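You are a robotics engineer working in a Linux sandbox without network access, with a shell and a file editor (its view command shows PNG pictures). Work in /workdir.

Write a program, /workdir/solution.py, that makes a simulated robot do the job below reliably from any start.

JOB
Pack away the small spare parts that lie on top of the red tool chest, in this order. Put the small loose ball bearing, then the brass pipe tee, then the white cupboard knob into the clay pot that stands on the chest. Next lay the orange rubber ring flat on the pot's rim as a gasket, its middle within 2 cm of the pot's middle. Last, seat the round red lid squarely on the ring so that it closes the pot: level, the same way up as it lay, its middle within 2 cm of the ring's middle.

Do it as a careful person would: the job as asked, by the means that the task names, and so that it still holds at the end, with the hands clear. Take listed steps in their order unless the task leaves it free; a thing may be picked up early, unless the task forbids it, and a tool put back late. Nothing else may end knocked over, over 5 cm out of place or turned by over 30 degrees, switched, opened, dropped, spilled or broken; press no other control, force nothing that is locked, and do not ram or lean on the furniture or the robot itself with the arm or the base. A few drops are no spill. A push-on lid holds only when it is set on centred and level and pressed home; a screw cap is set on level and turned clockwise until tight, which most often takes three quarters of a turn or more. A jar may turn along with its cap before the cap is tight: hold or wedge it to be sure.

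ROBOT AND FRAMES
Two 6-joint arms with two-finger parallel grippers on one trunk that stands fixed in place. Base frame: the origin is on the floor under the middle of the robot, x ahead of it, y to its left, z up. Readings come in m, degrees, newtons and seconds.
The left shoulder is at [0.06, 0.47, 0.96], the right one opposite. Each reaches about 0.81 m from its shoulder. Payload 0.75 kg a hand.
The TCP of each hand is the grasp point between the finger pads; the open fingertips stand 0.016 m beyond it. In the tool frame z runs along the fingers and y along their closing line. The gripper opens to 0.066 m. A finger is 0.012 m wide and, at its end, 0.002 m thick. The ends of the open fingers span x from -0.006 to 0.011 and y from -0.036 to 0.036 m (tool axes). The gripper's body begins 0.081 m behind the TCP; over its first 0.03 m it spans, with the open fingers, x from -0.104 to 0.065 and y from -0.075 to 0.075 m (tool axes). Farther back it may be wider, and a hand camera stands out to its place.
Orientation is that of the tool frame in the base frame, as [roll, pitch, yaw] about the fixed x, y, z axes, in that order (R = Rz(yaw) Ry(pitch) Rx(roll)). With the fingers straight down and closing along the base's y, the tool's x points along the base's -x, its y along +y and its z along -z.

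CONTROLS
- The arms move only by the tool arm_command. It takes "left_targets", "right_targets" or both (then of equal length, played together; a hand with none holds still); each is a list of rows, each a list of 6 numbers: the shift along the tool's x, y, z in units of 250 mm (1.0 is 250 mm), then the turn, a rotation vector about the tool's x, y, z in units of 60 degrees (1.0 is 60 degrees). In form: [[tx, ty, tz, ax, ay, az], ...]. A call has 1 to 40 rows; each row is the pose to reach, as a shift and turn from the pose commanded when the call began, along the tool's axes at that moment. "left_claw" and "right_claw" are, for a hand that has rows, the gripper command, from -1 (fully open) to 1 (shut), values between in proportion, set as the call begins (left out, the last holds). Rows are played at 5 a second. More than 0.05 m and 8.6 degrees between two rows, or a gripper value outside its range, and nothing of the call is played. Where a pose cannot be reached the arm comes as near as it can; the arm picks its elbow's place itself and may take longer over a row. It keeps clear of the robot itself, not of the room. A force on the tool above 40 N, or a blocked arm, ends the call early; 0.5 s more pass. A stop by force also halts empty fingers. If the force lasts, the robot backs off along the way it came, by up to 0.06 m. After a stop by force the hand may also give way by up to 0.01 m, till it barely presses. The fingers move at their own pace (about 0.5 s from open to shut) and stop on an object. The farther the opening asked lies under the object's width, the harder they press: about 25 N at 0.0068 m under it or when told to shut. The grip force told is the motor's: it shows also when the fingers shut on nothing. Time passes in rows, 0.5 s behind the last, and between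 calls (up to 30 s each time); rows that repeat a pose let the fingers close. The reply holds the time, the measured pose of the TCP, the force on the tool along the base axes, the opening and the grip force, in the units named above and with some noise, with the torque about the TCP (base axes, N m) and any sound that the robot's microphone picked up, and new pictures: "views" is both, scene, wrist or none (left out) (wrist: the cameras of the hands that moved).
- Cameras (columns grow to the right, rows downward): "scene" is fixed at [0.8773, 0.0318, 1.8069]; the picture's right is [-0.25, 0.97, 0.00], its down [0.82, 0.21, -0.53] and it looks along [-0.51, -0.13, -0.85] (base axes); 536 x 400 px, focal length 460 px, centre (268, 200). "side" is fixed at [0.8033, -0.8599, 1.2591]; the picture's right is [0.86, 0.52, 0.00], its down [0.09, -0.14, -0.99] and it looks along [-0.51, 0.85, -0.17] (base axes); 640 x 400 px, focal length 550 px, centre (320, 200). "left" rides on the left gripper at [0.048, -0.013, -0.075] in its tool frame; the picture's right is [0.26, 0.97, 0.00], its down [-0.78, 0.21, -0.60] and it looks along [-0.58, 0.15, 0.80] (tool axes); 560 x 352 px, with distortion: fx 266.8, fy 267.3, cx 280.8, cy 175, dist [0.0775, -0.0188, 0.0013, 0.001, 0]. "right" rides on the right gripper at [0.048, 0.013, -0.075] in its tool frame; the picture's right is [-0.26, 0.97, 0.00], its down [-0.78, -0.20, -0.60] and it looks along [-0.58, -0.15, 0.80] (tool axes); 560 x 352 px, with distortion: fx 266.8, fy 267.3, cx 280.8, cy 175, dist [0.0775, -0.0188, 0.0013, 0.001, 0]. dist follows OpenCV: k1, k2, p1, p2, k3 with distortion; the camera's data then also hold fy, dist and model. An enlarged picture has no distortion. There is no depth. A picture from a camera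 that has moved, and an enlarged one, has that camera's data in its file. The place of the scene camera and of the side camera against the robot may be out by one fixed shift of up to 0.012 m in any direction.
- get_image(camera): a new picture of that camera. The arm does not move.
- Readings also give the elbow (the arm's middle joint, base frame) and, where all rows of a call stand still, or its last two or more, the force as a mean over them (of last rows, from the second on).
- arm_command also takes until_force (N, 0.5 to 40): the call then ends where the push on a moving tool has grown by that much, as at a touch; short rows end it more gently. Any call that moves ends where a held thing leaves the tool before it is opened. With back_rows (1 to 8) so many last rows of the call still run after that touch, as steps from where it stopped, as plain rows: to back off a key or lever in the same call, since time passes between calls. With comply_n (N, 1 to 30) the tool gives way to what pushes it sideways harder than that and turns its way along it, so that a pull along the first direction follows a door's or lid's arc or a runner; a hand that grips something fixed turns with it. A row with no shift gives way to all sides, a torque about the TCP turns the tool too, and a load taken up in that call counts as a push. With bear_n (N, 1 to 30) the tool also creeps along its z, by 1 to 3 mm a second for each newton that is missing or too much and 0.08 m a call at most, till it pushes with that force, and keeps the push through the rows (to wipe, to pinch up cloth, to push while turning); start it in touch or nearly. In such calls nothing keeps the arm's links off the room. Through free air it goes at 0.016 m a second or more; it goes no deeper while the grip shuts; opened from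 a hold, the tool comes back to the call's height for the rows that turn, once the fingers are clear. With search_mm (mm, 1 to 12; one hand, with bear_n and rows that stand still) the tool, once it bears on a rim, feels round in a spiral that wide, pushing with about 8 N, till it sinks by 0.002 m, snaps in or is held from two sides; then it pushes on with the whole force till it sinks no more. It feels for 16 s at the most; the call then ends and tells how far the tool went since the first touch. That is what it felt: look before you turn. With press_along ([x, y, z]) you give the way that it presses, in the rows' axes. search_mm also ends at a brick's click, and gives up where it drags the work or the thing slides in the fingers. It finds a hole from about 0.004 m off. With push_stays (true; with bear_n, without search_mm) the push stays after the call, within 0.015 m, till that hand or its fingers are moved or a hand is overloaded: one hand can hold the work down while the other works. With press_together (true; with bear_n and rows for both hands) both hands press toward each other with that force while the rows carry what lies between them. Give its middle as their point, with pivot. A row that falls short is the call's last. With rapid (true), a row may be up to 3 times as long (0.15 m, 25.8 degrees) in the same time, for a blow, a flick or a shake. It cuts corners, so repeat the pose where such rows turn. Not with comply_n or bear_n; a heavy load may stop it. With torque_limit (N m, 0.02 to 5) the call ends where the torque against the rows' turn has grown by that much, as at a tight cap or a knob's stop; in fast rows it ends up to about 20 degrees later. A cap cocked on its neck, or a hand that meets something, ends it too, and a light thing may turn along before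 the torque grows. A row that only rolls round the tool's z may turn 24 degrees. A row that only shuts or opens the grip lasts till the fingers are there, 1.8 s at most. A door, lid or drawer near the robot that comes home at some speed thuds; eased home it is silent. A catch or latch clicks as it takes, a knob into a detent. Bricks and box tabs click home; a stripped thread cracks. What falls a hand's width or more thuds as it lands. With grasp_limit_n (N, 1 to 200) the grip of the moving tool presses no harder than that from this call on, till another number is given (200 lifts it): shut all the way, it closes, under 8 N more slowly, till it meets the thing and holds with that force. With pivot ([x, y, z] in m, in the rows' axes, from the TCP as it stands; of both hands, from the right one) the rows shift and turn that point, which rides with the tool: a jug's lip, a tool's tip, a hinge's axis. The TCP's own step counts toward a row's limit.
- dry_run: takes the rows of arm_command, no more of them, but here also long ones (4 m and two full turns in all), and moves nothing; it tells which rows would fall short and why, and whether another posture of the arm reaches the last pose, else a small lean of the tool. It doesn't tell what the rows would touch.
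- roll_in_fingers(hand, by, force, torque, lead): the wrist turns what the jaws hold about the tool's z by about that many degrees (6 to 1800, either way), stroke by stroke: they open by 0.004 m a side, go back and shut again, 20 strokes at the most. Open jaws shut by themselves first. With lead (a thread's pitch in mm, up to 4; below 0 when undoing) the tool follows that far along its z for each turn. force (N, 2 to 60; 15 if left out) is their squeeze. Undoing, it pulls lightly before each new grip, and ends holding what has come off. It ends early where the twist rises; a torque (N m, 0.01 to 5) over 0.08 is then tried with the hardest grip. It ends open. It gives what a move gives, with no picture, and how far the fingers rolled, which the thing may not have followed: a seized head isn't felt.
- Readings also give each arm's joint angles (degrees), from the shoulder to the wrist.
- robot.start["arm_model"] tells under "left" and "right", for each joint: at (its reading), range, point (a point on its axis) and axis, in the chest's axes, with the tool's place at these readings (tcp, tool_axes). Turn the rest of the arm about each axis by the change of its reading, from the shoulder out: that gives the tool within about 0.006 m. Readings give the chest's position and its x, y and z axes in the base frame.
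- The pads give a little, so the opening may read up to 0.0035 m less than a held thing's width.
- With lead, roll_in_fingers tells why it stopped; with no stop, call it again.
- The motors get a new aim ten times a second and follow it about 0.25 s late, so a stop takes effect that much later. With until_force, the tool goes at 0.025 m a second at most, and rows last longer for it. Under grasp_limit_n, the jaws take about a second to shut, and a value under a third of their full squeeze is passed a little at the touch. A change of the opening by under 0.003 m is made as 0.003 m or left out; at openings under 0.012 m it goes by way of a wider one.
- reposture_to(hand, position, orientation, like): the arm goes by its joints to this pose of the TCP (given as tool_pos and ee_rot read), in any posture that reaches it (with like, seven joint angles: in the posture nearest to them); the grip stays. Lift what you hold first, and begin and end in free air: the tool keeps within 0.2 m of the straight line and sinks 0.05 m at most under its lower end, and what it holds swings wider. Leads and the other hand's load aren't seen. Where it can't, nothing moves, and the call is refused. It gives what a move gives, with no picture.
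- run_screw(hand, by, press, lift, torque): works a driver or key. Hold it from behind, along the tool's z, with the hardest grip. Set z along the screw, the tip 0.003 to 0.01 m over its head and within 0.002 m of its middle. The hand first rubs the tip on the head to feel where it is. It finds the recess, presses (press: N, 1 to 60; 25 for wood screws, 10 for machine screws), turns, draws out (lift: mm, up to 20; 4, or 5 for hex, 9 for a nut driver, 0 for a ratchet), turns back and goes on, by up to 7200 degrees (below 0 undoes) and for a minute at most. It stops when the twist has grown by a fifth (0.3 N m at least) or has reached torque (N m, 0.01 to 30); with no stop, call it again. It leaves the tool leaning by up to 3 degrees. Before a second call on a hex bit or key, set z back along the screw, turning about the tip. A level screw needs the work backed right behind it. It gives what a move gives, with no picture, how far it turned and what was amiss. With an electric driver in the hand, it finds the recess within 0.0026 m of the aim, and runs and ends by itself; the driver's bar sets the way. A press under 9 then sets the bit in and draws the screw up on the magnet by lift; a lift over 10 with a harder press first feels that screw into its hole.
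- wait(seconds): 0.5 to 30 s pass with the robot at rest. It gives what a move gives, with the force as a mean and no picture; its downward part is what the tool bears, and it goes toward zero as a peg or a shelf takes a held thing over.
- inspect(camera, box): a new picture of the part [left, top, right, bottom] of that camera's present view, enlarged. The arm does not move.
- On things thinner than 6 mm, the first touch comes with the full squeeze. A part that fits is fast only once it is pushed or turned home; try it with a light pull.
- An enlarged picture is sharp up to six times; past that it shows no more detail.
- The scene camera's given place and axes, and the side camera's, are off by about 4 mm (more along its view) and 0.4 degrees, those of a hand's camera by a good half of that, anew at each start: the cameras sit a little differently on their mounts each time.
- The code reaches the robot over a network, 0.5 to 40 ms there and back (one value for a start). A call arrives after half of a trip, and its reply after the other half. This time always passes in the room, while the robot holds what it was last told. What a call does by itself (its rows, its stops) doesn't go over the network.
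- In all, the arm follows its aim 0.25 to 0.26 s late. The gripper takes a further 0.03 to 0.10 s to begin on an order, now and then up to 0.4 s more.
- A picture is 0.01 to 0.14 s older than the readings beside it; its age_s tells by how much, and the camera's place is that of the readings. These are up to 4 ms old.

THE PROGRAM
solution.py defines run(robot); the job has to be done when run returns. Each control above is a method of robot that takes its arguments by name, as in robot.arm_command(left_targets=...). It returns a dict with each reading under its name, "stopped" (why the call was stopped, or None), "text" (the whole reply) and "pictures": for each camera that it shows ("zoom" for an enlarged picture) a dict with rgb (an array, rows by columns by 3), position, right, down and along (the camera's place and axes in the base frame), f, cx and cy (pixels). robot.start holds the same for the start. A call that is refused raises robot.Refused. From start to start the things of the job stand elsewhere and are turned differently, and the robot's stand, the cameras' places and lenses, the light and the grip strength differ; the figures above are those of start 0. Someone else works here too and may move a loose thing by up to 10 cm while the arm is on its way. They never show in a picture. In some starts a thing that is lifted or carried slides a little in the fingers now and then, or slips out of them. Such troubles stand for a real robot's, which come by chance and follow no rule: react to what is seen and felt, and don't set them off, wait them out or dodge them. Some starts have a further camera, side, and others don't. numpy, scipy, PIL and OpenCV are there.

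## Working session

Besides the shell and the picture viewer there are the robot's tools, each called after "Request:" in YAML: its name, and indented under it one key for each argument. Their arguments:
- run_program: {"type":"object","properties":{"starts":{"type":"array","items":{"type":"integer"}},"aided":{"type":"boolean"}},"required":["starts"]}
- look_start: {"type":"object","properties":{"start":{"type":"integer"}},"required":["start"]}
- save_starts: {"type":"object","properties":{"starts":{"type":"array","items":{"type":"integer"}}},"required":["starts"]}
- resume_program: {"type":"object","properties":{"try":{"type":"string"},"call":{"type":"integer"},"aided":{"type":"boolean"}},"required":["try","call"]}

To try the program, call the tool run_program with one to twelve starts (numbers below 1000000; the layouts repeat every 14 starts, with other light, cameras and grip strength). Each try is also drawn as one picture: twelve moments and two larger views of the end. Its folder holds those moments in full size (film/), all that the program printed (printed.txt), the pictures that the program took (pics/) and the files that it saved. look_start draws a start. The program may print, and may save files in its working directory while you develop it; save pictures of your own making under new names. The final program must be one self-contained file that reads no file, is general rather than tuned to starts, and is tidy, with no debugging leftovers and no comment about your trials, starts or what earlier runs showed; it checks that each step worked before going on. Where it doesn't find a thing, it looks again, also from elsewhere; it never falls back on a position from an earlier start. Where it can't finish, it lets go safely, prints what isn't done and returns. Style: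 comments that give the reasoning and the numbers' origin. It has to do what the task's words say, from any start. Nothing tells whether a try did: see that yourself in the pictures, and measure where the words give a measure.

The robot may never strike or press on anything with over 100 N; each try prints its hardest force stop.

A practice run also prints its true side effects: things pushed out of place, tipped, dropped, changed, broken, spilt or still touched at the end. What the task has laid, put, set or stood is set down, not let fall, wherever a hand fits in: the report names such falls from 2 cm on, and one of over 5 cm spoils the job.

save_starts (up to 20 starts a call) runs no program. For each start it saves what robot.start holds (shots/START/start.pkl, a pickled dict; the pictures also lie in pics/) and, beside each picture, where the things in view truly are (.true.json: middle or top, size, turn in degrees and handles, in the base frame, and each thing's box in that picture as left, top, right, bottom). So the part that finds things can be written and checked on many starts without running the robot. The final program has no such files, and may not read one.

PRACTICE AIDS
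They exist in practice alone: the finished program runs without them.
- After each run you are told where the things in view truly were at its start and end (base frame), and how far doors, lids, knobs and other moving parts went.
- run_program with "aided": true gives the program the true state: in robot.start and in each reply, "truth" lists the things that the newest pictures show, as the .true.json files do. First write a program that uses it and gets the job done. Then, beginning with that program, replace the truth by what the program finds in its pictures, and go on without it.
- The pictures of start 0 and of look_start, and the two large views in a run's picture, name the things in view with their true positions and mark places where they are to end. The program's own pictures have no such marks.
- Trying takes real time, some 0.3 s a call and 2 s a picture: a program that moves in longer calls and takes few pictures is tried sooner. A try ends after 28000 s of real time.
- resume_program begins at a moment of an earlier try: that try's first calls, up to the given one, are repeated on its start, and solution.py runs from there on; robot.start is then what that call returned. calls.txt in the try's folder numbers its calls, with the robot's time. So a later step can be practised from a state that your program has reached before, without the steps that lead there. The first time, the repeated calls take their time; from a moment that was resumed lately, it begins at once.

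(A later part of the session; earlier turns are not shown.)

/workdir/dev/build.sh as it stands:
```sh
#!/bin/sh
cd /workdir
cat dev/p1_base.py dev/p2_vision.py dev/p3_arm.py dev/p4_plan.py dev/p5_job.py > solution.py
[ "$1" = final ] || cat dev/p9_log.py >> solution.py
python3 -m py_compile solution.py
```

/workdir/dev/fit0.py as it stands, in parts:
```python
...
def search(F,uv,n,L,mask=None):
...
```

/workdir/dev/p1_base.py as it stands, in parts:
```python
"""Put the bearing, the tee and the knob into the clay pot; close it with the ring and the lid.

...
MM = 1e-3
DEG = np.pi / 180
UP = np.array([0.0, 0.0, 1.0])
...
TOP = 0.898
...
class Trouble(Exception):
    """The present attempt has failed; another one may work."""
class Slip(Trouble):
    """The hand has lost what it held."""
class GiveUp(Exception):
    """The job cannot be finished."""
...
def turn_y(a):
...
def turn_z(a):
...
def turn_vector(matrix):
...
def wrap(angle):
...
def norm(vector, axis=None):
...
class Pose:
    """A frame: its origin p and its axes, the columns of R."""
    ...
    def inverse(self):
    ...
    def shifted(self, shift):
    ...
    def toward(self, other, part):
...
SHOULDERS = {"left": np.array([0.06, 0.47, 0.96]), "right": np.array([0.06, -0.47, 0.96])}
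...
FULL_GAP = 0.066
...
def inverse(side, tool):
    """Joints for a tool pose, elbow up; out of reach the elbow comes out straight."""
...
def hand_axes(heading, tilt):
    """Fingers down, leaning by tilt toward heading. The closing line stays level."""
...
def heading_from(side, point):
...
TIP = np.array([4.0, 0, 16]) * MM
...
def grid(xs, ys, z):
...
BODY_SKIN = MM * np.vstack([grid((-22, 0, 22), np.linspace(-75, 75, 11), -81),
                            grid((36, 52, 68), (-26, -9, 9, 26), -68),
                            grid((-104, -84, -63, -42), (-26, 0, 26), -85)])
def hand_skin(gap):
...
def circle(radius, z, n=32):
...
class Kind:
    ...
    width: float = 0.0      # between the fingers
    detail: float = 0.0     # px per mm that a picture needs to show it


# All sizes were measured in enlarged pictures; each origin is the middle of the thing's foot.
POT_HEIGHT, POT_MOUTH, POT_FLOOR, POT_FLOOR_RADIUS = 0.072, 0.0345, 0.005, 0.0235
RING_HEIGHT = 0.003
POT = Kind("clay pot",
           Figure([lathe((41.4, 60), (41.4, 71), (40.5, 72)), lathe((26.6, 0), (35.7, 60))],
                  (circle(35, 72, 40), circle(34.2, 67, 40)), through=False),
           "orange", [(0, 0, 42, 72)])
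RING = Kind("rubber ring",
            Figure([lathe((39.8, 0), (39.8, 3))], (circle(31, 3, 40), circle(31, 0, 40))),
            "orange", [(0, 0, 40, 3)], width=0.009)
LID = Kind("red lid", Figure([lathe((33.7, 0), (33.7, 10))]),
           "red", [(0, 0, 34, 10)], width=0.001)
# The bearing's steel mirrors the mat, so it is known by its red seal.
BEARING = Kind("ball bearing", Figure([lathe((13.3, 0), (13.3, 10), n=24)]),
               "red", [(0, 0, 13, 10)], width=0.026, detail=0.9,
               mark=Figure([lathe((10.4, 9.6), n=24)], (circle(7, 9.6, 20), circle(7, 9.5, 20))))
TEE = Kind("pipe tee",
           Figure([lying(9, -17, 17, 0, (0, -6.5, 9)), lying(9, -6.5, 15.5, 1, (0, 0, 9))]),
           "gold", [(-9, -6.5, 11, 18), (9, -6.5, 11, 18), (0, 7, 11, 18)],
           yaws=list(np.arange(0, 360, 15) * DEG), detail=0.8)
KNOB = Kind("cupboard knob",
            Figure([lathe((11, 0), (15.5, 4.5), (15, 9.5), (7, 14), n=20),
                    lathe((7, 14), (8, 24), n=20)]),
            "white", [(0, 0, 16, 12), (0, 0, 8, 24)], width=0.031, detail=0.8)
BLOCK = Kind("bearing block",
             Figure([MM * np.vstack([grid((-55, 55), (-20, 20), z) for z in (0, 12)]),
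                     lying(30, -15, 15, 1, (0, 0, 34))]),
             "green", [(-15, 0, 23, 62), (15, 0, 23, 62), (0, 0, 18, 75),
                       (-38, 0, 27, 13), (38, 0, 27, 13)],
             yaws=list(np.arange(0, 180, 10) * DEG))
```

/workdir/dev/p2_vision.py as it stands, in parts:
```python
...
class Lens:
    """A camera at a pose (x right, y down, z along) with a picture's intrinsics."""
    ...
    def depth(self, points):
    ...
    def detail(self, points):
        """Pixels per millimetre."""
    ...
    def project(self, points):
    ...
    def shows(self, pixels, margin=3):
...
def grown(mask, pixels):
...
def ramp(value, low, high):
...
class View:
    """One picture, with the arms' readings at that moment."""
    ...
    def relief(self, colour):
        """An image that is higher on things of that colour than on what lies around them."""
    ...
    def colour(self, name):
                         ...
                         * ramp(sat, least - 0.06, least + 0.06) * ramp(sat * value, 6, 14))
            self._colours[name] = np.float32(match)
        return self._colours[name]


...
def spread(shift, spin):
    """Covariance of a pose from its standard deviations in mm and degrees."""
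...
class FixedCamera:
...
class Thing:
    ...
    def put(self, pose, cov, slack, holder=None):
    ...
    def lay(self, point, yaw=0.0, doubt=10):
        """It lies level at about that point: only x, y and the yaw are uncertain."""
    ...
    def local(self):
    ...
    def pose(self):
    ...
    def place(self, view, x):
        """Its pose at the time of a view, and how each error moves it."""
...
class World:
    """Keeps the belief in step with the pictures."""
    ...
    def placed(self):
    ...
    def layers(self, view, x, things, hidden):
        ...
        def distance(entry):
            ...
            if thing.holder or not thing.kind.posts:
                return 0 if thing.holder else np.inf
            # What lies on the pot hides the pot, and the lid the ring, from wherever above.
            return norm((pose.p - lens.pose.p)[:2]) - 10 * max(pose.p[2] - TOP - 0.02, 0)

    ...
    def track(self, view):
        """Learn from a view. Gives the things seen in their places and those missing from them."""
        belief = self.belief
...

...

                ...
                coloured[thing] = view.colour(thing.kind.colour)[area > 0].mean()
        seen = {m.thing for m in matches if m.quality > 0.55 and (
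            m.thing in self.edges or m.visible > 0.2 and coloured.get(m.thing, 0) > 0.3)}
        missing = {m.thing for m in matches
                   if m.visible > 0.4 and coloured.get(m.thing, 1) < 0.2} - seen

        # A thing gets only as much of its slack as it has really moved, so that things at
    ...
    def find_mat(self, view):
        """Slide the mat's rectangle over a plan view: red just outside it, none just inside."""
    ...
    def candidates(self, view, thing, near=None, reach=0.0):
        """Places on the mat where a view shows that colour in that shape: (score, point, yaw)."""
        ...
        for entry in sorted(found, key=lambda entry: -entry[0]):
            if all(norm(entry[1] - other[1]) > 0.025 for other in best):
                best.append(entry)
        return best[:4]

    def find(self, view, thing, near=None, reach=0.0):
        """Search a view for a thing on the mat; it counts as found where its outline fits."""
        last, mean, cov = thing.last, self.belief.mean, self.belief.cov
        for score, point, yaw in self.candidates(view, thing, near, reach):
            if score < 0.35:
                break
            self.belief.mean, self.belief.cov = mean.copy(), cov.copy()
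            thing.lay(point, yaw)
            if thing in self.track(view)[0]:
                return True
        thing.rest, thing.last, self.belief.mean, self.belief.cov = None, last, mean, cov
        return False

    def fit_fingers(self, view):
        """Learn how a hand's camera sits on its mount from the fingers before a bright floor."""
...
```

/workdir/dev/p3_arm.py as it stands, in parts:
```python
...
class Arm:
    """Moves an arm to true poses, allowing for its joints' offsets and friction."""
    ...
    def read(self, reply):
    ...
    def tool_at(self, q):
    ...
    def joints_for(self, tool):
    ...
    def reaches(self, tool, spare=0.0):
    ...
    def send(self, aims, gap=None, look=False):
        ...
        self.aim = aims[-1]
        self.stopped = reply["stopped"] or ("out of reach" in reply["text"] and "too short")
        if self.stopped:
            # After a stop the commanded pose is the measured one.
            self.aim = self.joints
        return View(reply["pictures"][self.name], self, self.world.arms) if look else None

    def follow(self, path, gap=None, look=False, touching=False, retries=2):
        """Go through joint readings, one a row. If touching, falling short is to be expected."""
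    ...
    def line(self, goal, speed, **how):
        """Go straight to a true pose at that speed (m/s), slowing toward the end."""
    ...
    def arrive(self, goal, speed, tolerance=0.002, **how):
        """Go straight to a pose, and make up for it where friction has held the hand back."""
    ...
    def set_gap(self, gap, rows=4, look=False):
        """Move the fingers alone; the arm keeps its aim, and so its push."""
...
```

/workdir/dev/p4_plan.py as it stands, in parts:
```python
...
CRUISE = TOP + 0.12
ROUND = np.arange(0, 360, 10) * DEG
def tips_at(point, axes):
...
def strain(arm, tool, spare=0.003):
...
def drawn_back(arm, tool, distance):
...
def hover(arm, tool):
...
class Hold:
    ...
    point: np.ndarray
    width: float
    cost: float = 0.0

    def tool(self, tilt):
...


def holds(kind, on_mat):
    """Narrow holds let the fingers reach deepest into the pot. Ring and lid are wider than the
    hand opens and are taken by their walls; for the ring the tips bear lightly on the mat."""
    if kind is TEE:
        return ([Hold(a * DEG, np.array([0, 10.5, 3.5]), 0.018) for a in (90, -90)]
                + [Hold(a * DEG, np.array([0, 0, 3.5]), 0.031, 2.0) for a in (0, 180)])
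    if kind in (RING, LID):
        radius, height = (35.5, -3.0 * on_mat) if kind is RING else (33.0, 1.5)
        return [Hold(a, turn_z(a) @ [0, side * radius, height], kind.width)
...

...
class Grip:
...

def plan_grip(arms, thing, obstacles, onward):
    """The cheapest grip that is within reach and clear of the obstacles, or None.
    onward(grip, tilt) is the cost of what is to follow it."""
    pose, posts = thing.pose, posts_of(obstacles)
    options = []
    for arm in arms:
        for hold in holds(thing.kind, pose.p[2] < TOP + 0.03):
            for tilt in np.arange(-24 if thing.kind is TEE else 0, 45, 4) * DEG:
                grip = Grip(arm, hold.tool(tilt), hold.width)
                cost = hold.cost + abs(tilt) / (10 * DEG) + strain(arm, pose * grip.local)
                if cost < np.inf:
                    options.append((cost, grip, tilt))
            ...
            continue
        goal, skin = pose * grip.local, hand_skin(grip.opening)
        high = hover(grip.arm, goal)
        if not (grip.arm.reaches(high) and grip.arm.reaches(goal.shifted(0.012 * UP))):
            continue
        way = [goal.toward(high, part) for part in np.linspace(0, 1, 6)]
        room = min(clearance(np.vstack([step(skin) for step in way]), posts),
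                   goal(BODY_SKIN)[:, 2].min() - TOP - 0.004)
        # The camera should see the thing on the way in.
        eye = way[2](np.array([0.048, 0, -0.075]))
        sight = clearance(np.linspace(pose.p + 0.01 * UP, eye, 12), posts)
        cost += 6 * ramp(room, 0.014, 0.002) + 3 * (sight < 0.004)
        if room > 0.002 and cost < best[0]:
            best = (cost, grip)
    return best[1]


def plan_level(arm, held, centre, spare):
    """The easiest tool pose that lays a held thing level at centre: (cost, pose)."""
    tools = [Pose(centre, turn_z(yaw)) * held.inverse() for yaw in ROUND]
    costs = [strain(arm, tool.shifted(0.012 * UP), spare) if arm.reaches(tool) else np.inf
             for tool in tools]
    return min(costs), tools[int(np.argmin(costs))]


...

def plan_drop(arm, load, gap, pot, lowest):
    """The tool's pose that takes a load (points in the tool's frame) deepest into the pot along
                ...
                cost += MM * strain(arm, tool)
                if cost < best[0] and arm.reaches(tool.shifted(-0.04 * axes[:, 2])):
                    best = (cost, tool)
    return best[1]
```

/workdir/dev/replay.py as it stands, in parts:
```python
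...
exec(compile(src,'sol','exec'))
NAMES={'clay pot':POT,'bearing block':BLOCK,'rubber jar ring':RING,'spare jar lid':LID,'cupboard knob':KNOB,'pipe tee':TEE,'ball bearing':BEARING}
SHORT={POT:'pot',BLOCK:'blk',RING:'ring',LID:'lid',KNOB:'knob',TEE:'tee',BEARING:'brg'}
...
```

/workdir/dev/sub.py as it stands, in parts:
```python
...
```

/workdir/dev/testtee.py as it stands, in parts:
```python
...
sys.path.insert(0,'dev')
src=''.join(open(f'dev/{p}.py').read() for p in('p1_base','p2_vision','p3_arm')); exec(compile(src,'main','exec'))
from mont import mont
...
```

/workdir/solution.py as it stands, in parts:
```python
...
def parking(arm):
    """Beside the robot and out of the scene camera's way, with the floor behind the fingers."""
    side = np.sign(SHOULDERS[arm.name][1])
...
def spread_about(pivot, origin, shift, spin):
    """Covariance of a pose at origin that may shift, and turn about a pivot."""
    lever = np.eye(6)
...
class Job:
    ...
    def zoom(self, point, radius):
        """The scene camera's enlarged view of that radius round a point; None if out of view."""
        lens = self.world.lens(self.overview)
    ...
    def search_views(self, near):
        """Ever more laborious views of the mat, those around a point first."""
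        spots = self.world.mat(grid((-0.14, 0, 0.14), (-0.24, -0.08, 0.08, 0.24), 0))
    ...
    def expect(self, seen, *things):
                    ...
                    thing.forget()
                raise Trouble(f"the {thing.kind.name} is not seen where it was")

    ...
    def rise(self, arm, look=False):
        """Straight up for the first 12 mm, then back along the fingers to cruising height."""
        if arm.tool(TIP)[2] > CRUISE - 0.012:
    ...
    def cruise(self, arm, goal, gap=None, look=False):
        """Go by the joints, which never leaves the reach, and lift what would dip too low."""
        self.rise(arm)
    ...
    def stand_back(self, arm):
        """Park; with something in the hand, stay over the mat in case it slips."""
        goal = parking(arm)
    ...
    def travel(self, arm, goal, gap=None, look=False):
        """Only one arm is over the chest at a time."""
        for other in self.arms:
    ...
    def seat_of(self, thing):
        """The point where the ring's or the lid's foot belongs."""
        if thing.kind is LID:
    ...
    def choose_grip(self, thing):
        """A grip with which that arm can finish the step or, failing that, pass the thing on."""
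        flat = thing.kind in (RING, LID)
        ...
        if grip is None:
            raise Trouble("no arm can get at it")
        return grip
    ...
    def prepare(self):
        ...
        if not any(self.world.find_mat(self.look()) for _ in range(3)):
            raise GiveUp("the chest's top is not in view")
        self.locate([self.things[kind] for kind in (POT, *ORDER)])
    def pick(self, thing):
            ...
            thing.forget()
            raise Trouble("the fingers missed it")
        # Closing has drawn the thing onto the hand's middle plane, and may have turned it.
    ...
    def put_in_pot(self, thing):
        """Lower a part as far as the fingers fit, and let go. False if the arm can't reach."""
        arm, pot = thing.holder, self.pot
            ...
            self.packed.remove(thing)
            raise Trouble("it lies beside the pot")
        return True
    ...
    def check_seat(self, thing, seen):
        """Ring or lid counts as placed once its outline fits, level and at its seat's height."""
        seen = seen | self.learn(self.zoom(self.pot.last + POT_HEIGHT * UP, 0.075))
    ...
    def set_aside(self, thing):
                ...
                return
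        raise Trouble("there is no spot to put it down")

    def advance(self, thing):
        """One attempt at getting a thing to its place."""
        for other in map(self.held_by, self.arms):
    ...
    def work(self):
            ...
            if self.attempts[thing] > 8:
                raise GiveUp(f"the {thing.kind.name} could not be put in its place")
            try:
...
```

View /tmp/a.png

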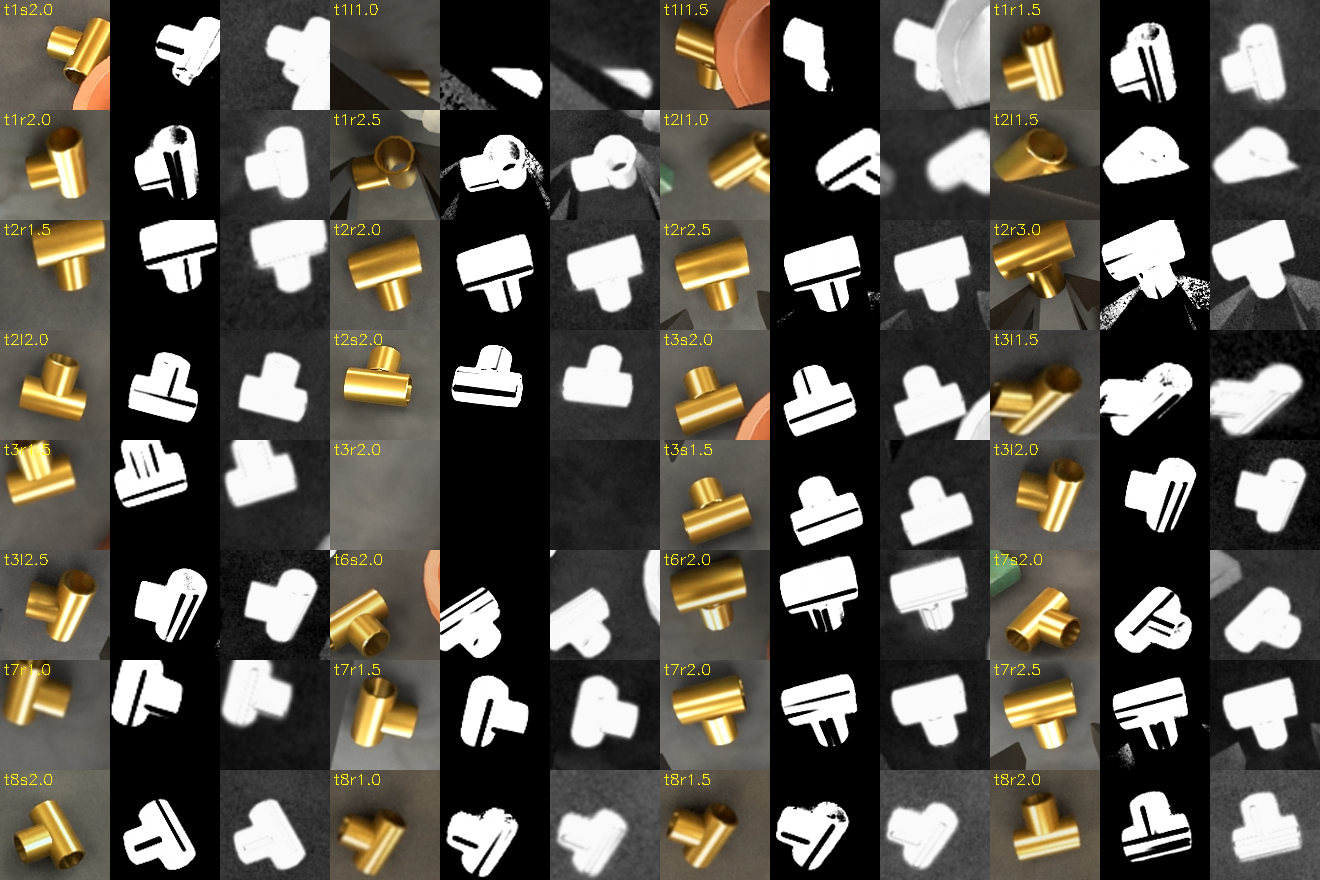

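```bash
cd /workdir; python3 - <<'E'
import sys; sys.path.insert(0,'dev')
from sub import sub
sub('p2_vision.py',
'''            self._colours[name] = np.float32(match)
''','''            if name == "gold":
                # Gleams count where they lie beside the yellow.
                match = grown(match, 4) * ramp(self.relief(name), 160, 220)
            self._colours[name] = np.float32(match)
''',
'''                return 0 if thing.holder else np.inf
''','''                return -np.inf if thing.holder else np.inf
''',
'''        """Learn from a view. Gives the things seen in their places and those missing from them."""''',
'''        """Learn from a view. Gives the things seen in their places, with the quality of their
        fit, and those missing from their places."""''',
'''        seen = {m.thing for m in matches if m.quality > 0.55 and (
            m.thing in self.edges or m.visible > 0.2 and coloured.get(m.thing, 0) > 0.3)}
        missing = {m.thing for m in matches
                   if m.visible > 0.4 and coloured.get(m.thing, 1) < 0.2} - seen
''','''        # Blur can wash out a thin mark's colour; then the outline has to fit all the better.
        seen = {m.thing: m.quality for m in matches if m.quality > 0.55 and (
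            m.thing in self.edges or m.visible > 0.2
            and coloured.get(m.thing, 0) > (0.05 if m.quality > 0.9 else 0.3))}
        missing = {m.thing for m in matches if m.thing not in seen
                   and m.visible > 0.4 and coloured.get(m.thing, 1) < 0.2}
''',
'''            if all(norm(entry[1] - other[1]) > 0.025 for other in best):
                best.append(entry)
        return best[:4]
''','''            if all(norm(entry[1] - other[1]) > 0.025 or abs(wrap(entry[2] - other[2])) > 50 * DEG
                   for other in best):
                best.append(entry)
        return best[:4]
''',
'''        last, mean, cov = thing.last, self.belief.mean, self.belief.cov
        for score, point, yaw in self.candidates(view, thing, near, reach):
            if score < 0.35:
                break
            self.belief.mean, self.belief.cov = mean.copy(), cov.copy()
            thing.lay(point, yaw)
            if thing in self.track(view)[0]:
                return True
        thing.rest, thing.last, self.belief.mean, self.belief.cov = None, last, mean, cov
        return False
''','''        return self.try_places(view, thing, [
            (point, yaw) for score, point, yaw in self.candidates(view, thing, near, reach)
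            if score > 0.35])

    def try_places(self, view, thing, places):
        """Of some (point, yaw), settle on the one where the outline fits best, if any does."""
        belief = self.belief
        mean, cov = belief.mean, belief.cov
        best = (0, None, thing.last, mean, cov)
        for point, yaw in places:
            belief.mean, belief.cov = mean.copy(), cov.copy()
            thing.lay(point, yaw)
            quality = self.track(view)[0].get(thing, 0)
            if quality > max(best[0], thing.kind.least_fit):
                best = (quality, thing.rest, thing.last, belief.mean, belief.cov)
                if quality > 0.92:
                    break
        _, thing.rest, thing.last, belief.mean, belief.cov = best
        return thing.rest is not None
''')
sub('p1_base.py',
'''    detail: float = 0.0     # px per mm that a picture needs to show it
''','''    detail: float = 0.0     # px per mm that a picture needs to show it
    least_fit: float = 0.0  # share of the outline that has to fit where it is newly found
''',
'''yaws=list(np.arange(0, 360, 15) * DEG), detail=0.8)''','''yaws=list(np.arange(0, 360, 15) * DEG), detail=0.8, least_fit=0.75)''')
E
cat > dev/testfind.py <<'E'
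"""find a kind in logged views with everything else at its logged pose"""
import sys,pickle,time
sys.path.insert(0,'dev')
src=''.join(open(f'dev/{p}.py').read() for p in('p1_base','p2_vision','p3_arm')); exec(compile(src,'main','exec'))
C=pickle.load(open(sys.argv[1],'rb')); K={'tee':('pipe tee',TEE),'brg':('ball bearing',BEARING),'knob':('cupboard knob',KNOB),'pot':('clay pot',POT),'ring':('rubber jar ring',RING),'lid':('spare jar lid',LID),'blk':('bearing block',BLOCK)}
key=sys.argv[2]; name,kind=K[key]; labs=[]; out=[]
for c in C:
    T={t['name']:t for t in c['truth'] or []}
    if name not in T or T[name]['centre'][2]>.915 or 'clay pot' in T and norm(np.array(T[name]['centre'][:2])-T['clay pot']['centre'][:2])<.03: continue
    lens=Lens(Pose(*c['cam']),c['pic']); p=np.array(T[name]['centre'])
    d=lens.detail(p); u=lens.project(p)
    if d<kind.detail*1.05 or not lens.shows(u,25*d) or c['hid'][int(u[1]),int(u[0])]: continue
    tag=(c['run'],c['src'],round(d*3))
    if tag in labs: continue
    labs.append(tag)
    w=World(); cam=FixedCamera('c',w.belief); w.belief.cov*=1e-4; v=View(c['pic'],cam,[]); v.given=Pose(*c['cam']); w.mat=Pose(*c['mat']); w.robot_mask=lambda *a:c['hid']
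    for k,(p_,R,h) in c['things'].items():
        if k!=key and not h: w.things[K[k][1]].lay(p_,np.arctan2(R[1,0],R[0,0]),1)
    t=w.things[kind]; t0=time.time(); cs=w.candidates(v,t); f=w.find(v,t)
    s=f"{c['run'][-2:]}:{c['i']}{c['src'][0]}{d:.1f} "+'/'.join(f'{x[0]:.2f}' for x in cs[:3])
    if f:
        y=np.degrees(np.arctan2(t.pose.R[1,0],t.pose.R[0,0])); ty=T[name]['yaw']+(180 if T[name]['tilt']>90 else 0)
        s+=f" q{w.track(v)[0].get(t,0):.2f} e{norm(t.pose.p[:2]-p[:2])*1e3:.0f} y{(y-ty+180)%360-180:.0f}"
    else: s+=' NONE'
    out.append(s+f' {time.time()-t0:.1f}s')
print('\n'.join(' | '.join(out[i:i+3]) for i in range(0,len(out),3)))
E
python3 dev/testfind.py /tmp/cases.pkl tee
```

```text
t1:5s1.8 0.93/0.86/0.85 q1.00 e13 y1 1.0s | t1:7s1.8 0.93/0.85/0.85 q0.96 e14 y1 1.1s | t1:25l1.0 0.91/0.87/0.83 q1.00 e8 y0 0.9s
t1:27l1.3 0.85/0.84/0.76 q1.00 e8 y1 2.4s | t1:36r1.3 0.92/0.87/0.85 q0.89 e5 y2 2.7s | t1:37r1.9 0.88/0.76/0.76 q0.98 e7 y-1 2.4s
t1:38r2.2 0.87/0.76/0.72 q1.00 e7 y-1 2.9s | t1:49r2.8 0.87/0.85/0.82 NONE 4.3s | t2:32l1.1 0.92/0.90/0.88 q1.00 e11 y0 2.9s
t2:40l1.2 0.96/0.96/0.96 q1.00 e11 y-0 2.3s | t2:49r1.3 0.96/0.85/0.82 q0.94 e7 y-1 0.9s | t2:50r1.9 0.92/0.80/0.77 q0.99 e6 y-1 2.2s
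t2:51r2.2 0.89/0.78/0.75 q0.95 e6 y-1 1.9s | t2:62r2.9 0.75/0.66/0.63 q0.94 e6 y-0 3.4s | t2:70l2.0 0.83/0.80/0.78 q1.00 e6 y-1 2.6s
t2:71l2.2 0.79/0.74/0.73 q0.97 e6 y-1 2.2s | t2:78s1.9 0.95/0.84/0.79 q0.98 e7 y-1 1.4s | t2:97s1.8 0.95/0.84/0.79 q1.00 e7 y-1 1.4s
t3:5s1.8 0.91/0.84/0.81 q1.00 e9 y-1 1.1s | t3:16l1.3 0.93/0.81/0.80 q0.93 e16 y-6 1.4s | t3:25l1.6 0.90/0.82/0.78 q1.00 e9 y-1 1.4s
t3:34r1.3 0.90/0.84/0.84 q0.87 e15 y2 3.1s | t3:36s1.8 0.91/0.84/0.81 q1.00 e8 y-0 1.3s | t3:45l2.1 0.88/0.77/0.76 q0.98 e8 y-0 1.4s
t3:46l2.4 0.86/0.77/0.76 q0.99 e9 y-0 1.7s | t6:5s1.8 0.92/0.82/0.81 q1.00 e18 y0 1.8s | t6:10r1.0 0.39/0.39/0.38 q0.77 e20 y-126 3.6s
t6:37r2.1 0.82/0.77/0.76 q0.94 e17 y-1 1.9s | t7:5s1.8 0.95/0.86/0.80 q0.92 e13 y-1 1.1s | t7:7r1.2 0.94/0.84/0.83 q1.00 e4 y-2 1.5s
t7:8r1.6 0.93/0.79/0.79 q1.00 e5 y-1 1.4s | t7:25r1.3 0.85/0.84/0.82 q1.00 e5 y-0 1.9s | t7:27s1.8 0.94/0.86/0.80 q0.96 e4 y-1 1.6s
t7:32r2.0 0.80/0.77/0.77 q0.97 e3 y-0 1.7s | t7:33r2.4 0.79/0.75/0.74 q0.96 e3 y-0 1.0s | t8:7s1.8 0.92/0.83/0.80 q1.00 e12 y-0 2.2s
t8:9r1.2 0.95/0.91/0.85 q0.86 e11 y-1 2.9s | t8:10r1.5 0.93/0.84/0.83 q0.95 e9 y-0 1.2s | t8:26r1.3 0.96/0.86/0.83 q0.98 e6 y-1 1.0s
t8:40s1.8 0.92/0.82/0.80 q0.96 e9 y-1 3.1s | t8:42r1.8 0.91/0.82/0.81 q0.97 e9 y-0 2.3s
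```

```bash
cd /workdir; cp -r dev /tmp/dev_ctx2; python3 - <<'E'
import sys; sys.path.insert(0,'dev')
from sub import sub
sub('p4_plan.py',
'''    """Narrow holds let the fingers reach deepest into the pot. Ring and lid are wider than the
    hand opens and are taken by their walls; for the ring the tips bear lightly on the mat."""
    if kind is TEE:
        return ([Hold(a * DEG, np.array([0, 10.5, 3.5]), 0.018) for a in (90, -90)]
                + [Hold(a * DEG, np.array([0, 0, 3.5]), 0.031, 2.0) for a in (0, 180)])
''','''    """The tee is taken by its flat ends, from which it can't be squeezed out. Ring and lid are
    wider than the hand opens and are taken by their walls; for the ring the tips bear lightly
    on what it lies on."""
    if kind is TEE:
        return ([Hold(a * DEG, np.array([0, 0, 3.5]), 0.031) for a in (0, 180)]
                + [Hold(a * DEG, np.array([0, -6.5, 3.5]), 0.034) for a in (90, -90)])
''',
'''(35.5, -3.0 * on_mat) if''','''(35.5, -3.0) if''',
'''def holds(kind, on_mat):''','''def holds(kind):''',
'''    width: float
    cost: float = 0.0
''','''    width: float
''',
'''def plan_grip(arms, thing, obstacles, onward):
    """The cheapest grip that is within reach and clear of the obstacles, or None.
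    onward(grip, tilt) is the cost of what is to follow it."""
    pose, posts = thing.pose, posts_of(obstacles)
    options = []
    for arm in arms:
        for hold in holds(thing.kind, pose.p[2] < TOP + 0.03):
            for tilt in np.arange(-24 if thing.kind is TEE else 0, 45, 4) * DEG:
                grip = Grip(arm, hold.tool(tilt), hold.width)
                cost = hold.cost + abs(tilt) / (10 * DEG) + strain(arm, pose * grip.local)
''','''def crowding(arm, tool, gap, posts):
    """A cost for how near the posts and the mat come to the hand on its way down to a pose."""
    high = hover(arm, tool)
    if not (arm.reaches(high) and arm.reaches(tool.shifted(0.012 * UP))):
        return np.inf
    skin = hand_skin(gap)
    way = np.vstack([tool.toward(high, part)(skin) for part in np.linspace(0, 1, 6)])
    room = min(clearance(way, posts), tool(BODY_SKIN)[:, 2].min() - TOP - 0.004)
    return 6 * ramp(room, 0.014, 0.002) if room > 0.002 else np.inf


def plan_grip(arms, kind, pose, posts, onward=lambda grip, tilt: 0):
    """The cheapest grip that is within reach and clear of the posts, or None.
    onward(grip, tilt) is the cost of what is to follow it."""
    options = []
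    for arm in arms:
        for hold in holds(kind):
            for tilt in np.arange(-24 if kind is TEE else 0, 45, 4) * DEG:
                grip = Grip(arm, hold.tool(tilt), hold.width)
                cost = abs(tilt) / (10 * DEG) + strain(arm, pose * grip.local)
''',
'''        goal, skin = pose * grip.local, hand_skin(grip.opening)
        high = hover(grip.arm, goal)
        if not (grip.arm.reaches(high) and grip.arm.reaches(goal.shifted(0.012 * UP))):
            continue
        way = [goal.toward(high, part) for part in np.linspace(0, 1, 6)]
        room = min(clearance(np.vstack([step(skin) for step in way]), posts),
                   goal(BODY_SKIN)[:, 2].min() - TOP - 0.004)
        # The camera should see the thing on the way in.
        eye = way[2](np.array([0.048, 0, -0.075]))
        sight = clearance(np.linspace(pose.p + 0.01 * UP, eye, 12), posts)
        cost += 6 * ramp(room, 0.014, 0.002) + 3 * (sight < 0.004)
        if room > 0.002 and cost < best[0]:
            best = (cost, grip)
''','''        goal = pose * grip.local
        # The camera should see the thing on the way in, from 50 mm off.
        eye = goal(np.array([0.048, 0, -0.075 - 0.05]))
        sight = clearance(np.linspace(pose.p + 0.01 * UP, eye, 12), posts)
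        cost += crowding(grip.arm, goal, grip.opening, posts) + 3 * (sight < 0.004)
        if cost < best[0]:
            best = (cost, grip)
''',
'''def plan_level(arm, held, centre, spare):
    """The easiest tool pose that lays a held thing level at centre: (cost, pose)."""
    tools = [Pose(centre, turn_z(yaw)) * held.inverse() for yaw in ROUND]
    costs = [strain(arm, tool.shifted(0.012 * UP), spare) if arm.reaches(tool) else np.inf
             for tool in tools]
    return min(costs), tools[int(np.argmin(costs))]
''','''def plan_level(arm, held, centre, spare, extra=lambda tool: 0):
    """The easiest tool pose that lays a held thing level at centre: (cost, pose)."""
    tools = [Pose(centre, turn_z(yaw)) * held.inverse() for yaw in ROUND]
    costs = [strain(arm, tool.shifted(0.012 * UP), spare) + extra(tool)
             if arm.reaches(tool) else np.inf for tool in tools]
    return min(costs), tools[int(np.argmin(costs))]
''',
'''def plan_drop(arm, load, gap, pot, lowest):''','''def plan_drop(arm, load, gap, pot, lowest, posts):''',
'''                if cost < best[0] and arm.reaches(tool.shifted(-0.04 * axes[:, 2])):
''','''                if (cost < best[0] and arm.reaches(tool.shifted(-0.04 * axes[:, 2]))
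                        and clearance(tool(BODY_SKIN), posts) > 0.005):
''')
sub('p3_arm.py',
'''        self.stopped = reply["stopped"] or ("out of reach" in reply["text"] and "too short")
''','''        self.stopped = reply["stopped"] or ("out of reach" in reply["text"] and "out of reach")
''')
E
cat > dev/p5_job.py <<'E'


# ---------------------------------------------------------------- the job

ORDER = (BEARING, TEE, KNOB, RING, LID)
SLOW, BRISK = 0.04, 0.12    # m/s: near things, and in free air
# Leaning more, the fingers hardly get into the pot and the camera looks past the chest.
MOST_LEAN = 31 * DEG
ATTEMPTS = 12               # for each thing; passing it from arm to arm takes one, too


def parking(arm):
    """Beside the robot and out of the scene camera's way, with the floor behind the fingers."""
    side = np.sign(SHOULDERS[arm.name][1])
    return Pose(np.array([0.25, side * 0.62, 1.10]), hand_axes(side * 40 * DEG, -15 * DEG))


def spread_about(pivot, origin, shift, spin):
    """Covariance of a pose at origin that may shift, and turn about a pivot."""
    lever = np.eye(6)
    lever[:3, 3:] = np.cross(np.eye(3), origin - pivot).T
    return lever @ spread(shift, spin) @ lever.T


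def tilt_of(pose):
    return np.arccos(min(pose.R[2, 2], 1))


def alike(one, other, distance, angle):
    return norm(one.p - other.p) < distance and norm(turn_vector(one.R @ other.R.T)) < angle


class Job:
    def __init__(self, robot):
        self.robot, self.world = robot, World()
        self.arms = self.world.arms = [Arm(name, robot, self.world) for name in SHOULDERS]
        self.scene = FixedCamera("scene", self.world.belief)
        self.overview = View(robot.start["pictures"]["scene"], self.scene, self.arms)
        self.things = self.world.things
        self.pot, self.ring, self.lid = (self.things[kind] for kind in (POT, RING, LID))
        self.packed = []    # the things that are in or on the pot
        self.tried = []     # the tool's poses in earlier attempts to grip this thing
        self.attempts = dict.fromkeys(self.things.values(), 0)

    # ------------------------------------------------------------ looking

    def look(self):
        reply = self.robot.get_image(camera="scene")
        self.overview = View(reply["pictures"]["scene"], self.scene, self.arms)
        return self.overview

    def zoom(self, point, radius):
        """The scene camera's enlarged view of that radius round a point; None if out of view."""
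        lens = self.world.lens(self.overview)
        half = radius * lens.focal[0] / lens.depth(point)
        pixel = lens.project(point)
        if not lens.shows(pixel, -0.5 * half):
            return None
        pixel = np.clip(pixel, half, lens.size - half)
        box = [int(v) for v in (*(pixel - half), *(pixel + half))]
        reply = self.robot.inspect(camera="scene", box=box)
        return View(reply["pictures"]["zoom"], self.scene, self.arms)

    def on_pot(self, thing):
        return thing.rest is not None and not thing.holder and thing.pose.p[2] > TOP + 0.05

    def forget(self, thing):
        """A thing's place is no longer known, nor that of what lies on it."""
        stack = [self.pot, *filter(self.on_pot, (self.ring, self.lid))]
        for lost in stack[stack.index(thing):] if thing in stack else [thing]:
            lost.forget()
            if lost in self.packed:
                self.packed.remove(lost)

    def learn(self, view):
        """Track a view and forget the places that have turned out empty; gives what is seen."""
        seen, missing = self.world.track(view) if view else ({}, ())
        for thing in missing:
            if not thing.holder:
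                self.forget(thing)
        # The fingers' gap tells whether a thing is still held, but not for the lid's thin wall.
        if self.lid.holder and self.lid in missing:
            raise Slip("it is no longer seen in the fingers")
        return seen

    def find(self, view, thing):
        """Search a view for a thing: on the mat and, if its turn has come, on the pot."""
        if self.world.find(view, thing):
            return True
        if (thing not in (self.ring, self.lid) or self.to_do()[0] is not thing
                or self.pot.rest is None or not self.attempts[thing]):
            return False
        seat, lens = self.seat_of(thing), self.world.lens(view)
        # At less than 1 px to the mm, the pot's mouth could pass for the ring's hole.
        return lens.detail(seat) > 1 and lens.shows(lens.project(seat)) and self.world.try_places(
            view, thing, [(point, 0) for point in [seat, *(seat + circle(18, 0, 6))]])

    def search_views(self, near):
        """Ever more laborious views of the mat, those around a point first."""
        spots = self.world.mat(grid((-0.14, 0, 0.14), (-0.24, -0.08, 0.08, 0.24), 0))
        spots = sorted(spots, key=lambda spot: norm(spot - near))
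        for spot in [near] + spots[:3]:
            yield self.zoom(spot, 0.11)
        for arm in self.arms:
            self.stand_back(arm)
        yield self.look()
        for spot in [near] + spots:
            yield self.zoom(spot, 0.11)
        # What hides behind the pot shows from the robot's side.
        for spot in [near] + spots:
            arm = min(self.arms, key=lambda arm: norm(spot - SHOULDERS[arm.name]))
            axes = hand_axes(heading_from(arm.name, spot), 0)
            pose = drawn_back(arm, tips_at(spot, axes), 0.16)
            if arm.reaches(pose) and not self.held_by(arm):
                yield self.travel(arm, pose, FULL_GAP, look=True)

    def locate(self, needed):
        """Look for all things whose place is not known, until the needed ones are found.
        Gives those of them that no view shows."""
        def lost(things):
            return [t for t in things if t.rest is None and t not in self.packed]

        def scan(view):
            if view:
                self.learn(view)
                for thing in lost([self.pot, *self.things.values()]):
                    if thing.rest is None:
                        self.find(view, thing)
            return not lost(needed)

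        if not scan(self.look()):
            near = [t.last for t in lost(needed) + [self.pot] if t.last is not None]
            any(map(scan, self.search_views(near[0] if near else self.world.mat.p)))
        return lost(needed)

    def expect(self, seen, *things):
        for thing in things:
            if thing not in seen:
                self.forget(thing)
                raise Trouble(f"the {thing.kind.name} is not seen where it was")

    # ------------------------------------------------------------ moving

    def held_by(self, arm):
        return next((t for t in self.things.values() if t.holder is arm), None)

    def rise(self, arm, look=False):
        """Straight up for the first 12 mm, then back along the fingers to cruising height."""
        if arm.tool(TIP)[2] > CRUISE - 0.012:
            return None
        if arm.reaches(arm.tool.shifted(0.012 * UP), spare=-0.004):
            arm.line(arm.tool.shifted(0.012 * UP), SLOW)
        return arm.line(hover(arm, arm.tool), BRISK, look=look)

    def cruise(self, arm, goal, gap=None, look=False):
        """Go by the joints, which never leaves the reach, and lift what would dip too low."""
        self.rise(arm)
        end = arm.joints_for(goal)
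        rows = int(max(norm(goal.p - arm.tool.p) / 0.03,
                       np.abs(end - arm.joints).max() / (6 * DEG))) + 2
        path = []
        for part in 0.5 - 0.5 * np.cos(np.linspace(0, np.pi, rows + 1)[1:]):
            pose = arm.tool_at(arm.joints + part * (end - arm.joints))
            dip = min(CRUISE, goal(TIP)[2]) - pose(TIP)[2]
            path.append(arm.joints_for(drawn_back(arm, pose.shifted(dip * UP), 0)
                                       if dip > 0.003 else pose))
        return arm.follow(path, gap, look)

    def stand_back(self, arm):
        """Park; with something in the hand, stay over the mat in case it slips."""
        goal = parking(arm)
        if self.held_by(arm):
            corner = self.world.mat(np.array([-0.13, np.sign(goal.p[1]) * 0.24, CRUISE - TOP]))
            goal = tips_at(corner, hand_axes(heading_from(arm.name, corner), 0))
        if norm(goal.p - arm.tool.p) > 0.03:
            self.cruise(arm, goal)

    def travel(self, arm, goal, gap=None, look=False):
        """Only one arm is over the chest at a time."""
        for other in self.arms:
            if other is not arm:
                self.stand_back(other)
        return self.cruise(arm, goal, gap, look)

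    # ------------------------------------------------------------ choosing

    def seat_of(self, thing):
        """The point where the ring's or the lid's foot belongs."""
        if thing is self.lid:
            return np.append(self.ring.pose.p[:2], TOP + POT_HEIGHT + RING_HEIGHT)
        return self.pot.pose.p + POT_HEIGHT * UP

    def lean_at_pot(self, arm):
        return lean_to_reach(arm, self.pot.pose.p + (POT_HEIGHT - 0.01) * UP)

    def posts(self, thing, at_pot=False):
        """What a hand that handles this thing has to keep clear of."""
        spared = [thing, self.pot, *self.packed] if at_pot else [thing]
        return posts_of(other for other in self.world.placed() if other not in spared)

    def free_spots(self, thing, arms):
        """Spots on the mat with room for a thing, those first that these arms reach best."""
        posts = self.posts(thing)
        size = MM * max(np.hypot(x, y) + radius for x, y, radius, _ in thing.kind.posts)
        costs = []
        # The spots keep 45 mm from the mat's edges.
        for spot in self.world.mat(grid(np.arange(-0.16, 0.1, 0.025),
                                        np.arange(-0.275, 0.28, 0.025), 0)):
            room = clearance(spot[None] - UP, posts) - size
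            if room > 0.015:
                leans = sum(lean_to_reach(arm, spot) for arm in arms)
                costs.append((leans / (10 * DEG) + 8 * ramp(room, 0.065, 0.015), spot))
        return [spot for cost, spot in sorted(costs, key=lambda entry: entry[0]) if cost < np.inf]

    def choose_grip(self, thing):
        """A grip with which that arm can finish the step or, failing that, pass the thing on."""
        leans = {arm: self.lean_at_pot(arm) for arm in self.arms}
        nearest = min(self.arms, key=leans.get)
        pose, posts = thing.pose, self.posts(thing, self.on_pot(thing))

        def plan(arms, goal):
            costs = {}

            def onward(grip, tilt):
                held = grip.local.inverse()
                key = (grip.arm, tilt, held.p[1] > 0)
                if key not in costs:
                    # 15 mm of reach are kept for how the thing comes to sit in the fingers.
                    costs[key] = (plan_level(grip.arm, held, goal, 0.015)[0] if goal is not None
                                  else leans[grip.arm] / (6 * DEG))
                # A grip that has failed here gives way to another.
                return costs[key] + 3 * sum(alike(pose * grip.local, tool, 0.02, 25 * DEG)
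                                            for tool in self.tried)

            return plan_grip(arms, thing.kind, pose, posts, onward)

        grip = plan([arm for arm in self.arms if arm is nearest or leans[arm] < MOST_LEAN],
                    self.seat_of(thing) if thing in (self.ring, self.lid) else None)
        for spot in [] if grip else self.free_spots(thing, self.arms)[:30:6]:
            grip = grip or plan(self.arms, spot)
        if grip is None:
            raise Trouble("no arm can get at it")
        return grip

    # ------------------------------------------------------------ steps

    def prepare(self):
        """Park, learn how the hands' cameras sit, and find the mat and the things on it."""
        for arm in self.arms:
            for tilt in (0, -12, 12):
                pose = parking(arm)
                pose = Pose(pose.p, pose.R @ turn_y(tilt * DEG))
                if self.world.fit_fingers(self.cruise(arm, pose, FULL_GAP, look=True)):
                    break
        if not any(self.world.find_mat(self.look()) for _ in range(3)):
            raise GiveUp("the chest's top is not in view")
        self.locate(list(self.things.values()))

    def pick(self, thing):
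        grip = self.choose_grip(thing)
        arm, planned = grip.arm, thing.pose
        self.tried.append(planned * grip.local)

        def goal(back=0.0):
            return drawn_back(arm, thing.pose * grip.local, back)

        def check(view):
            """Someone may have moved it meanwhile; then this view is the first to search."""
            if thing not in self.learn(view):
                self.forget(thing)
                if not self.find(view, thing):
                    raise Trouble("it is not seen where it was")
            if not alike(thing.pose, planned, 0.02, 15 * DEG):
                raise Trouble("it lies otherwise than the grip was planned for")

        check(self.travel(arm, hover(arm, goal()), FULL_GAP, look=True))
        if arm.tool(TIP)[2] > goal(0.06)(TIP)[2]:
            check(arm.line(goal(0.05), BRISK, look=True))
        check(arm.line(goal(0.028), SLOW, gap=grip.opening, look=True))
        arm.arrive(goal(0.012), SLOW)
        arm.line(goal(), SLOW, touching=True)
        arm.set_gap(0)
        # The pads give, so the gap reads up to 3.5 mm less than the width.
        if not -0.005 < arm.gap - grip.width < 0.003:
            arm.set_gap(grip.opening)
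            self.forget(thing)
            raise Trouble("the fingers missed it")
        # Closing has drawn the thing onto the hand's middle plane, and may have turned it.
        held = arm.tool.inverse() * thing.pose
        held.p[1] = grip.local.inverse().p[1]
        thing.put(held, spread_about(TIP, held.p, (1.5, 0.7, 1.5), 4),
                  spread_about(TIP, held.p, (2, 0.3, 2), 4), arm)
        thing.width = grip.width
        self.learn(self.rise(arm, look=True))
        self.check_hold(thing)
        self.tried.pop()

    def check_hold(self, thing):
        if thing is not self.lid and thing.holder.gap < 0.3 * thing.width:
            raise Slip("the fingers have shut on nothing")

    def put_in_pot(self, thing):
        """Lower a part as far as the fingers fit, and let go. False if the arm can't reach."""
        arm, pot = thing.holder, self.pot
        load = thing.local(np.vstack(thing.kind.body.hulls)[::2])
        gap = max(thing.width, arm.gap) + 0.004
        # The parts already in the pot could lie on top of each other.
        lowest = TOP + POT_FLOOR + sum(t.kind.posts[-1][3] * MM for t in self.packed)
        tool = plan_drop(arm, load, gap, pot.pose.p, lowest, self.posts(thing, at_pot=True))
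        if tool is None:
            return False
        tool = tool.shifted(-pot.pose.p)
        # This far back along the fingers the load is 10 mm clear of the rim.
        outside = (POT_HEIGHT + 0.01 - tool(load)[:, 2].min()) / -tool.R[2, 2]

        def goal(back=0.0):
            return tool.shifted(pot.pose.p - back * tool.R[:, 2])

        def check(view):
            seen = self.learn(view)
            self.check_hold(thing)
            self.expect(seen, pot)

        check(self.travel(arm, hover(arm, goal()), look=True))
        check(arm.line(drawn_back(arm, goal(), outside), BRISK, look=True))
        check(arm.line(goal(outside / 2), SLOW, look=True))
        arm.line(goal(), SLOW, touching=True)
        self.check_hold(thing)
        arm.set_gap(gap)
        thing.forget()
        self.packed.append(thing)
        arm.line(goal(outside / 2), SLOW)
        self.learn(arm.line(hover(arm, goal()), BRISK, look=True))
        view = self.zoom(pot.last, 0.11)
        if view and self.world.find(view, thing):
            self.packed.remove(thing)
            raise Trouble("it lies beside the pot")
        return True

    def lay_down(self, thing, seat, bases=()):
        """Set the held thing down level with its foot at seat(), on the mat or on the bases.
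        False if the arm can't reach."""
        arm, opening = thing.holder, thing.width + 0.009
        posts = self.posts(thing, at_pot=bool(bases))

        def plan():
            return plan_level(arm, thing.local, seat(), 0.002,
                              lambda tool: crowding(arm, tool, opening, posts))

        def goal(height):
            return Pose(seat() + height * UP - tool.R @ thing.local.p, tool.R)

        def check(view):
            seen = self.learn(view)
            if bases:
                seen |= self.learn(self.zoom(self.pot.last + POT_HEIGHT * UP, 0.075))
            self.check_hold(thing)
            if any(base.rest is None for base in bases):
                raise Trouble("its seat is not where it was")

        cost, tool = plan()
        if cost == np.inf:
            return False
        check(self.travel(arm, hover(arm, goal(0.012)), look=True))
        # A thing that has turned in the fingers hangs lower on one side.
        if tilt_of(thing.pose) > 5 * DEG:
            cost, tool = plan()
            if cost == np.inf:
                return False
            check(self.travel(arm, hover(arm, goal(0.012)), look=True))
        check(arm.line(goal(0.014), BRISK, look=True))
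        for tries_left in (2, 1, 0):
            arm.arrive(goal(0.007), SLOW)
            # The arm gives 0.5 N for each mm, so aiming 3 mm low makes a light, sure touch.
            check(arm.line(goal(-0.003), SLOW, look=True, touching=True))
            off = thing.pose.p - seat()
            if not (bases and tries_left) or (norm(off[:2]) < 0.002 and off[2] < 0.004):
                break
            arm.line(arm.tool.shifted(0.008 * UP), SLOW)
        pose = thing.pose
        arm.set_gap(opening)
        thing.lay(np.append(pose.p[:2], seat()[2]), np.arctan2(pose.R[1, 0], pose.R[0, 0]), 2)
        self.rise(arm)
        self.learn(arm.set_gap(FULL_GAP, look=True))
        return True

    def is_seated(self, thing):
        """Ring or lid counts as placed once its outline fits, level and at its seat's height."""
        seen = self.learn(self.zoom(self.pot.last + POT_HEIGHT * UP, 0.075))
        if thing not in seen:
            for arm in self.arms:
                self.stand_back(arm)
            seen = self.learn(self.zoom(self.pot.last + POT_HEIGHT * UP, 0.075))
        self.expect(seen, thing)
        # 20 mm are allowed, but the pot is tight only where they lie within 5 mm.
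        off = norm((thing.pose.p - self.seat_of(thing))[:2])
        return off < (0.005 if self.attempts[thing] < 6 else 0.015)

    def set_aside(self, thing):
        """Put the held thing on the mat, where the arm nearest the pot can take it up."""
        taker = min(self.arms, key=self.lean_at_pot) if self.pot.rest else thing.holder
        for spot in self.free_spots(thing, {taker, thing.holder})[:80:2]:
            if (plan_grip([taker], thing.kind, Pose(spot, thing.pose.R), self.posts(thing))
                    and self.lay_down(thing, lambda: spot)):
                return
        raise Trouble("there is no spot to put it down")

    def advance(self, thing):
        """One attempt at getting a thing to its place."""
        for other in map(self.held_by, self.arms):
            if other not in (None, thing):
                self.set_aside(other)
        unseen = self.locate([thing, self.pot])
        if unseen == [thing] and self.fell_in(thing):
            self.packed.append(thing)
            return
        if unseen:
            raise Trouble(f"no view shows the {unseen[0].kind.name}")
        if thing is not self.to_do()[0]:
            return
        if self.on_pot(thing) and self.is_seated(thing):
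            self.packed.append(thing)
            return
        if not thing.holder:
            self.pick(thing)
        leans = [self.lean_at_pot(arm) for arm in self.arms]
        if self.lean_at_pot(thing.holder) <= max(MOST_LEAN, min(leans)):
            if thing in (self.ring, self.lid):
                bases = [self.pot, self.ring] if thing is self.lid else [self.pot]
                if self.lay_down(thing, lambda: self.seat_of(thing), bases):
                    return
            elif self.put_in_pot(thing):
                return
        self.set_aside(thing)

    def fell_in(self, thing):
        """A part that slipped over the pot's mouth and is nowhere on the mat lies in the pot."""
        return (thing not in (self.ring, self.lid) and thing.last is not None
                and norm(thing.last - self.pot.last) < 0.06)

    def to_do(self):
        return [self.things[kind] for kind in ORDER if self.things[kind] not in self.packed]

    def attempt(self, step, *arguments):
        """Run a step; if it fails, say why and get the hands clear."""
        try:
            step(*arguments)
            return True
        except (Trouble, self.robot.Refused) as trouble:
            print(" ".join(thing.kind.name for thing in arguments if isinstance(thing, Thing)), trouble)
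            for thing in filter(None, map(self.held_by, self.arms)):
                if isinstance(trouble, Slip):
                    thing.forget()
            if step != self.rise:
                for arm in self.arms:
                    self.attempt(self.rise, arm)
            return False

    def work(self):
        if not any(self.attempt(self.prepare) for _ in range(3)):
            raise GiveUp("the arms do not get to their starting places")
        while self.to_do():
            thing = self.to_do()[0]
            self.attempts[thing] += 1
            if self.attempts[thing] > ATTEMPTS:
                raise GiveUp(f"the {thing.kind.name} could not be put in its place")
            self.attempt(self.advance, thing)

    def finish(self):
        """Set down what is still held, and take both hands away from the chest."""
        for arm in self.arms:
            for _ in range(3):
                if self.held_by(arm):
                    self.attempt(self.set_aside, self.held_by(arm))
            any(self.attempt(self.stand_back, arm) for _ in range(3))


def run(robot):
    job = Job(robot)
    try:
        job.work()
    except GiveUp as reason:
        print(f"Stopping: {reason}.")
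    job.finish()
    if job.to_do():
        print("Not in place:", ", ".join(thing.kind.name for thing in job.to_do()))
    else:
        print("The three parts are in the pot, and ring and lid close it.")
E
dev/build.sh
```

```text
(no output)
```

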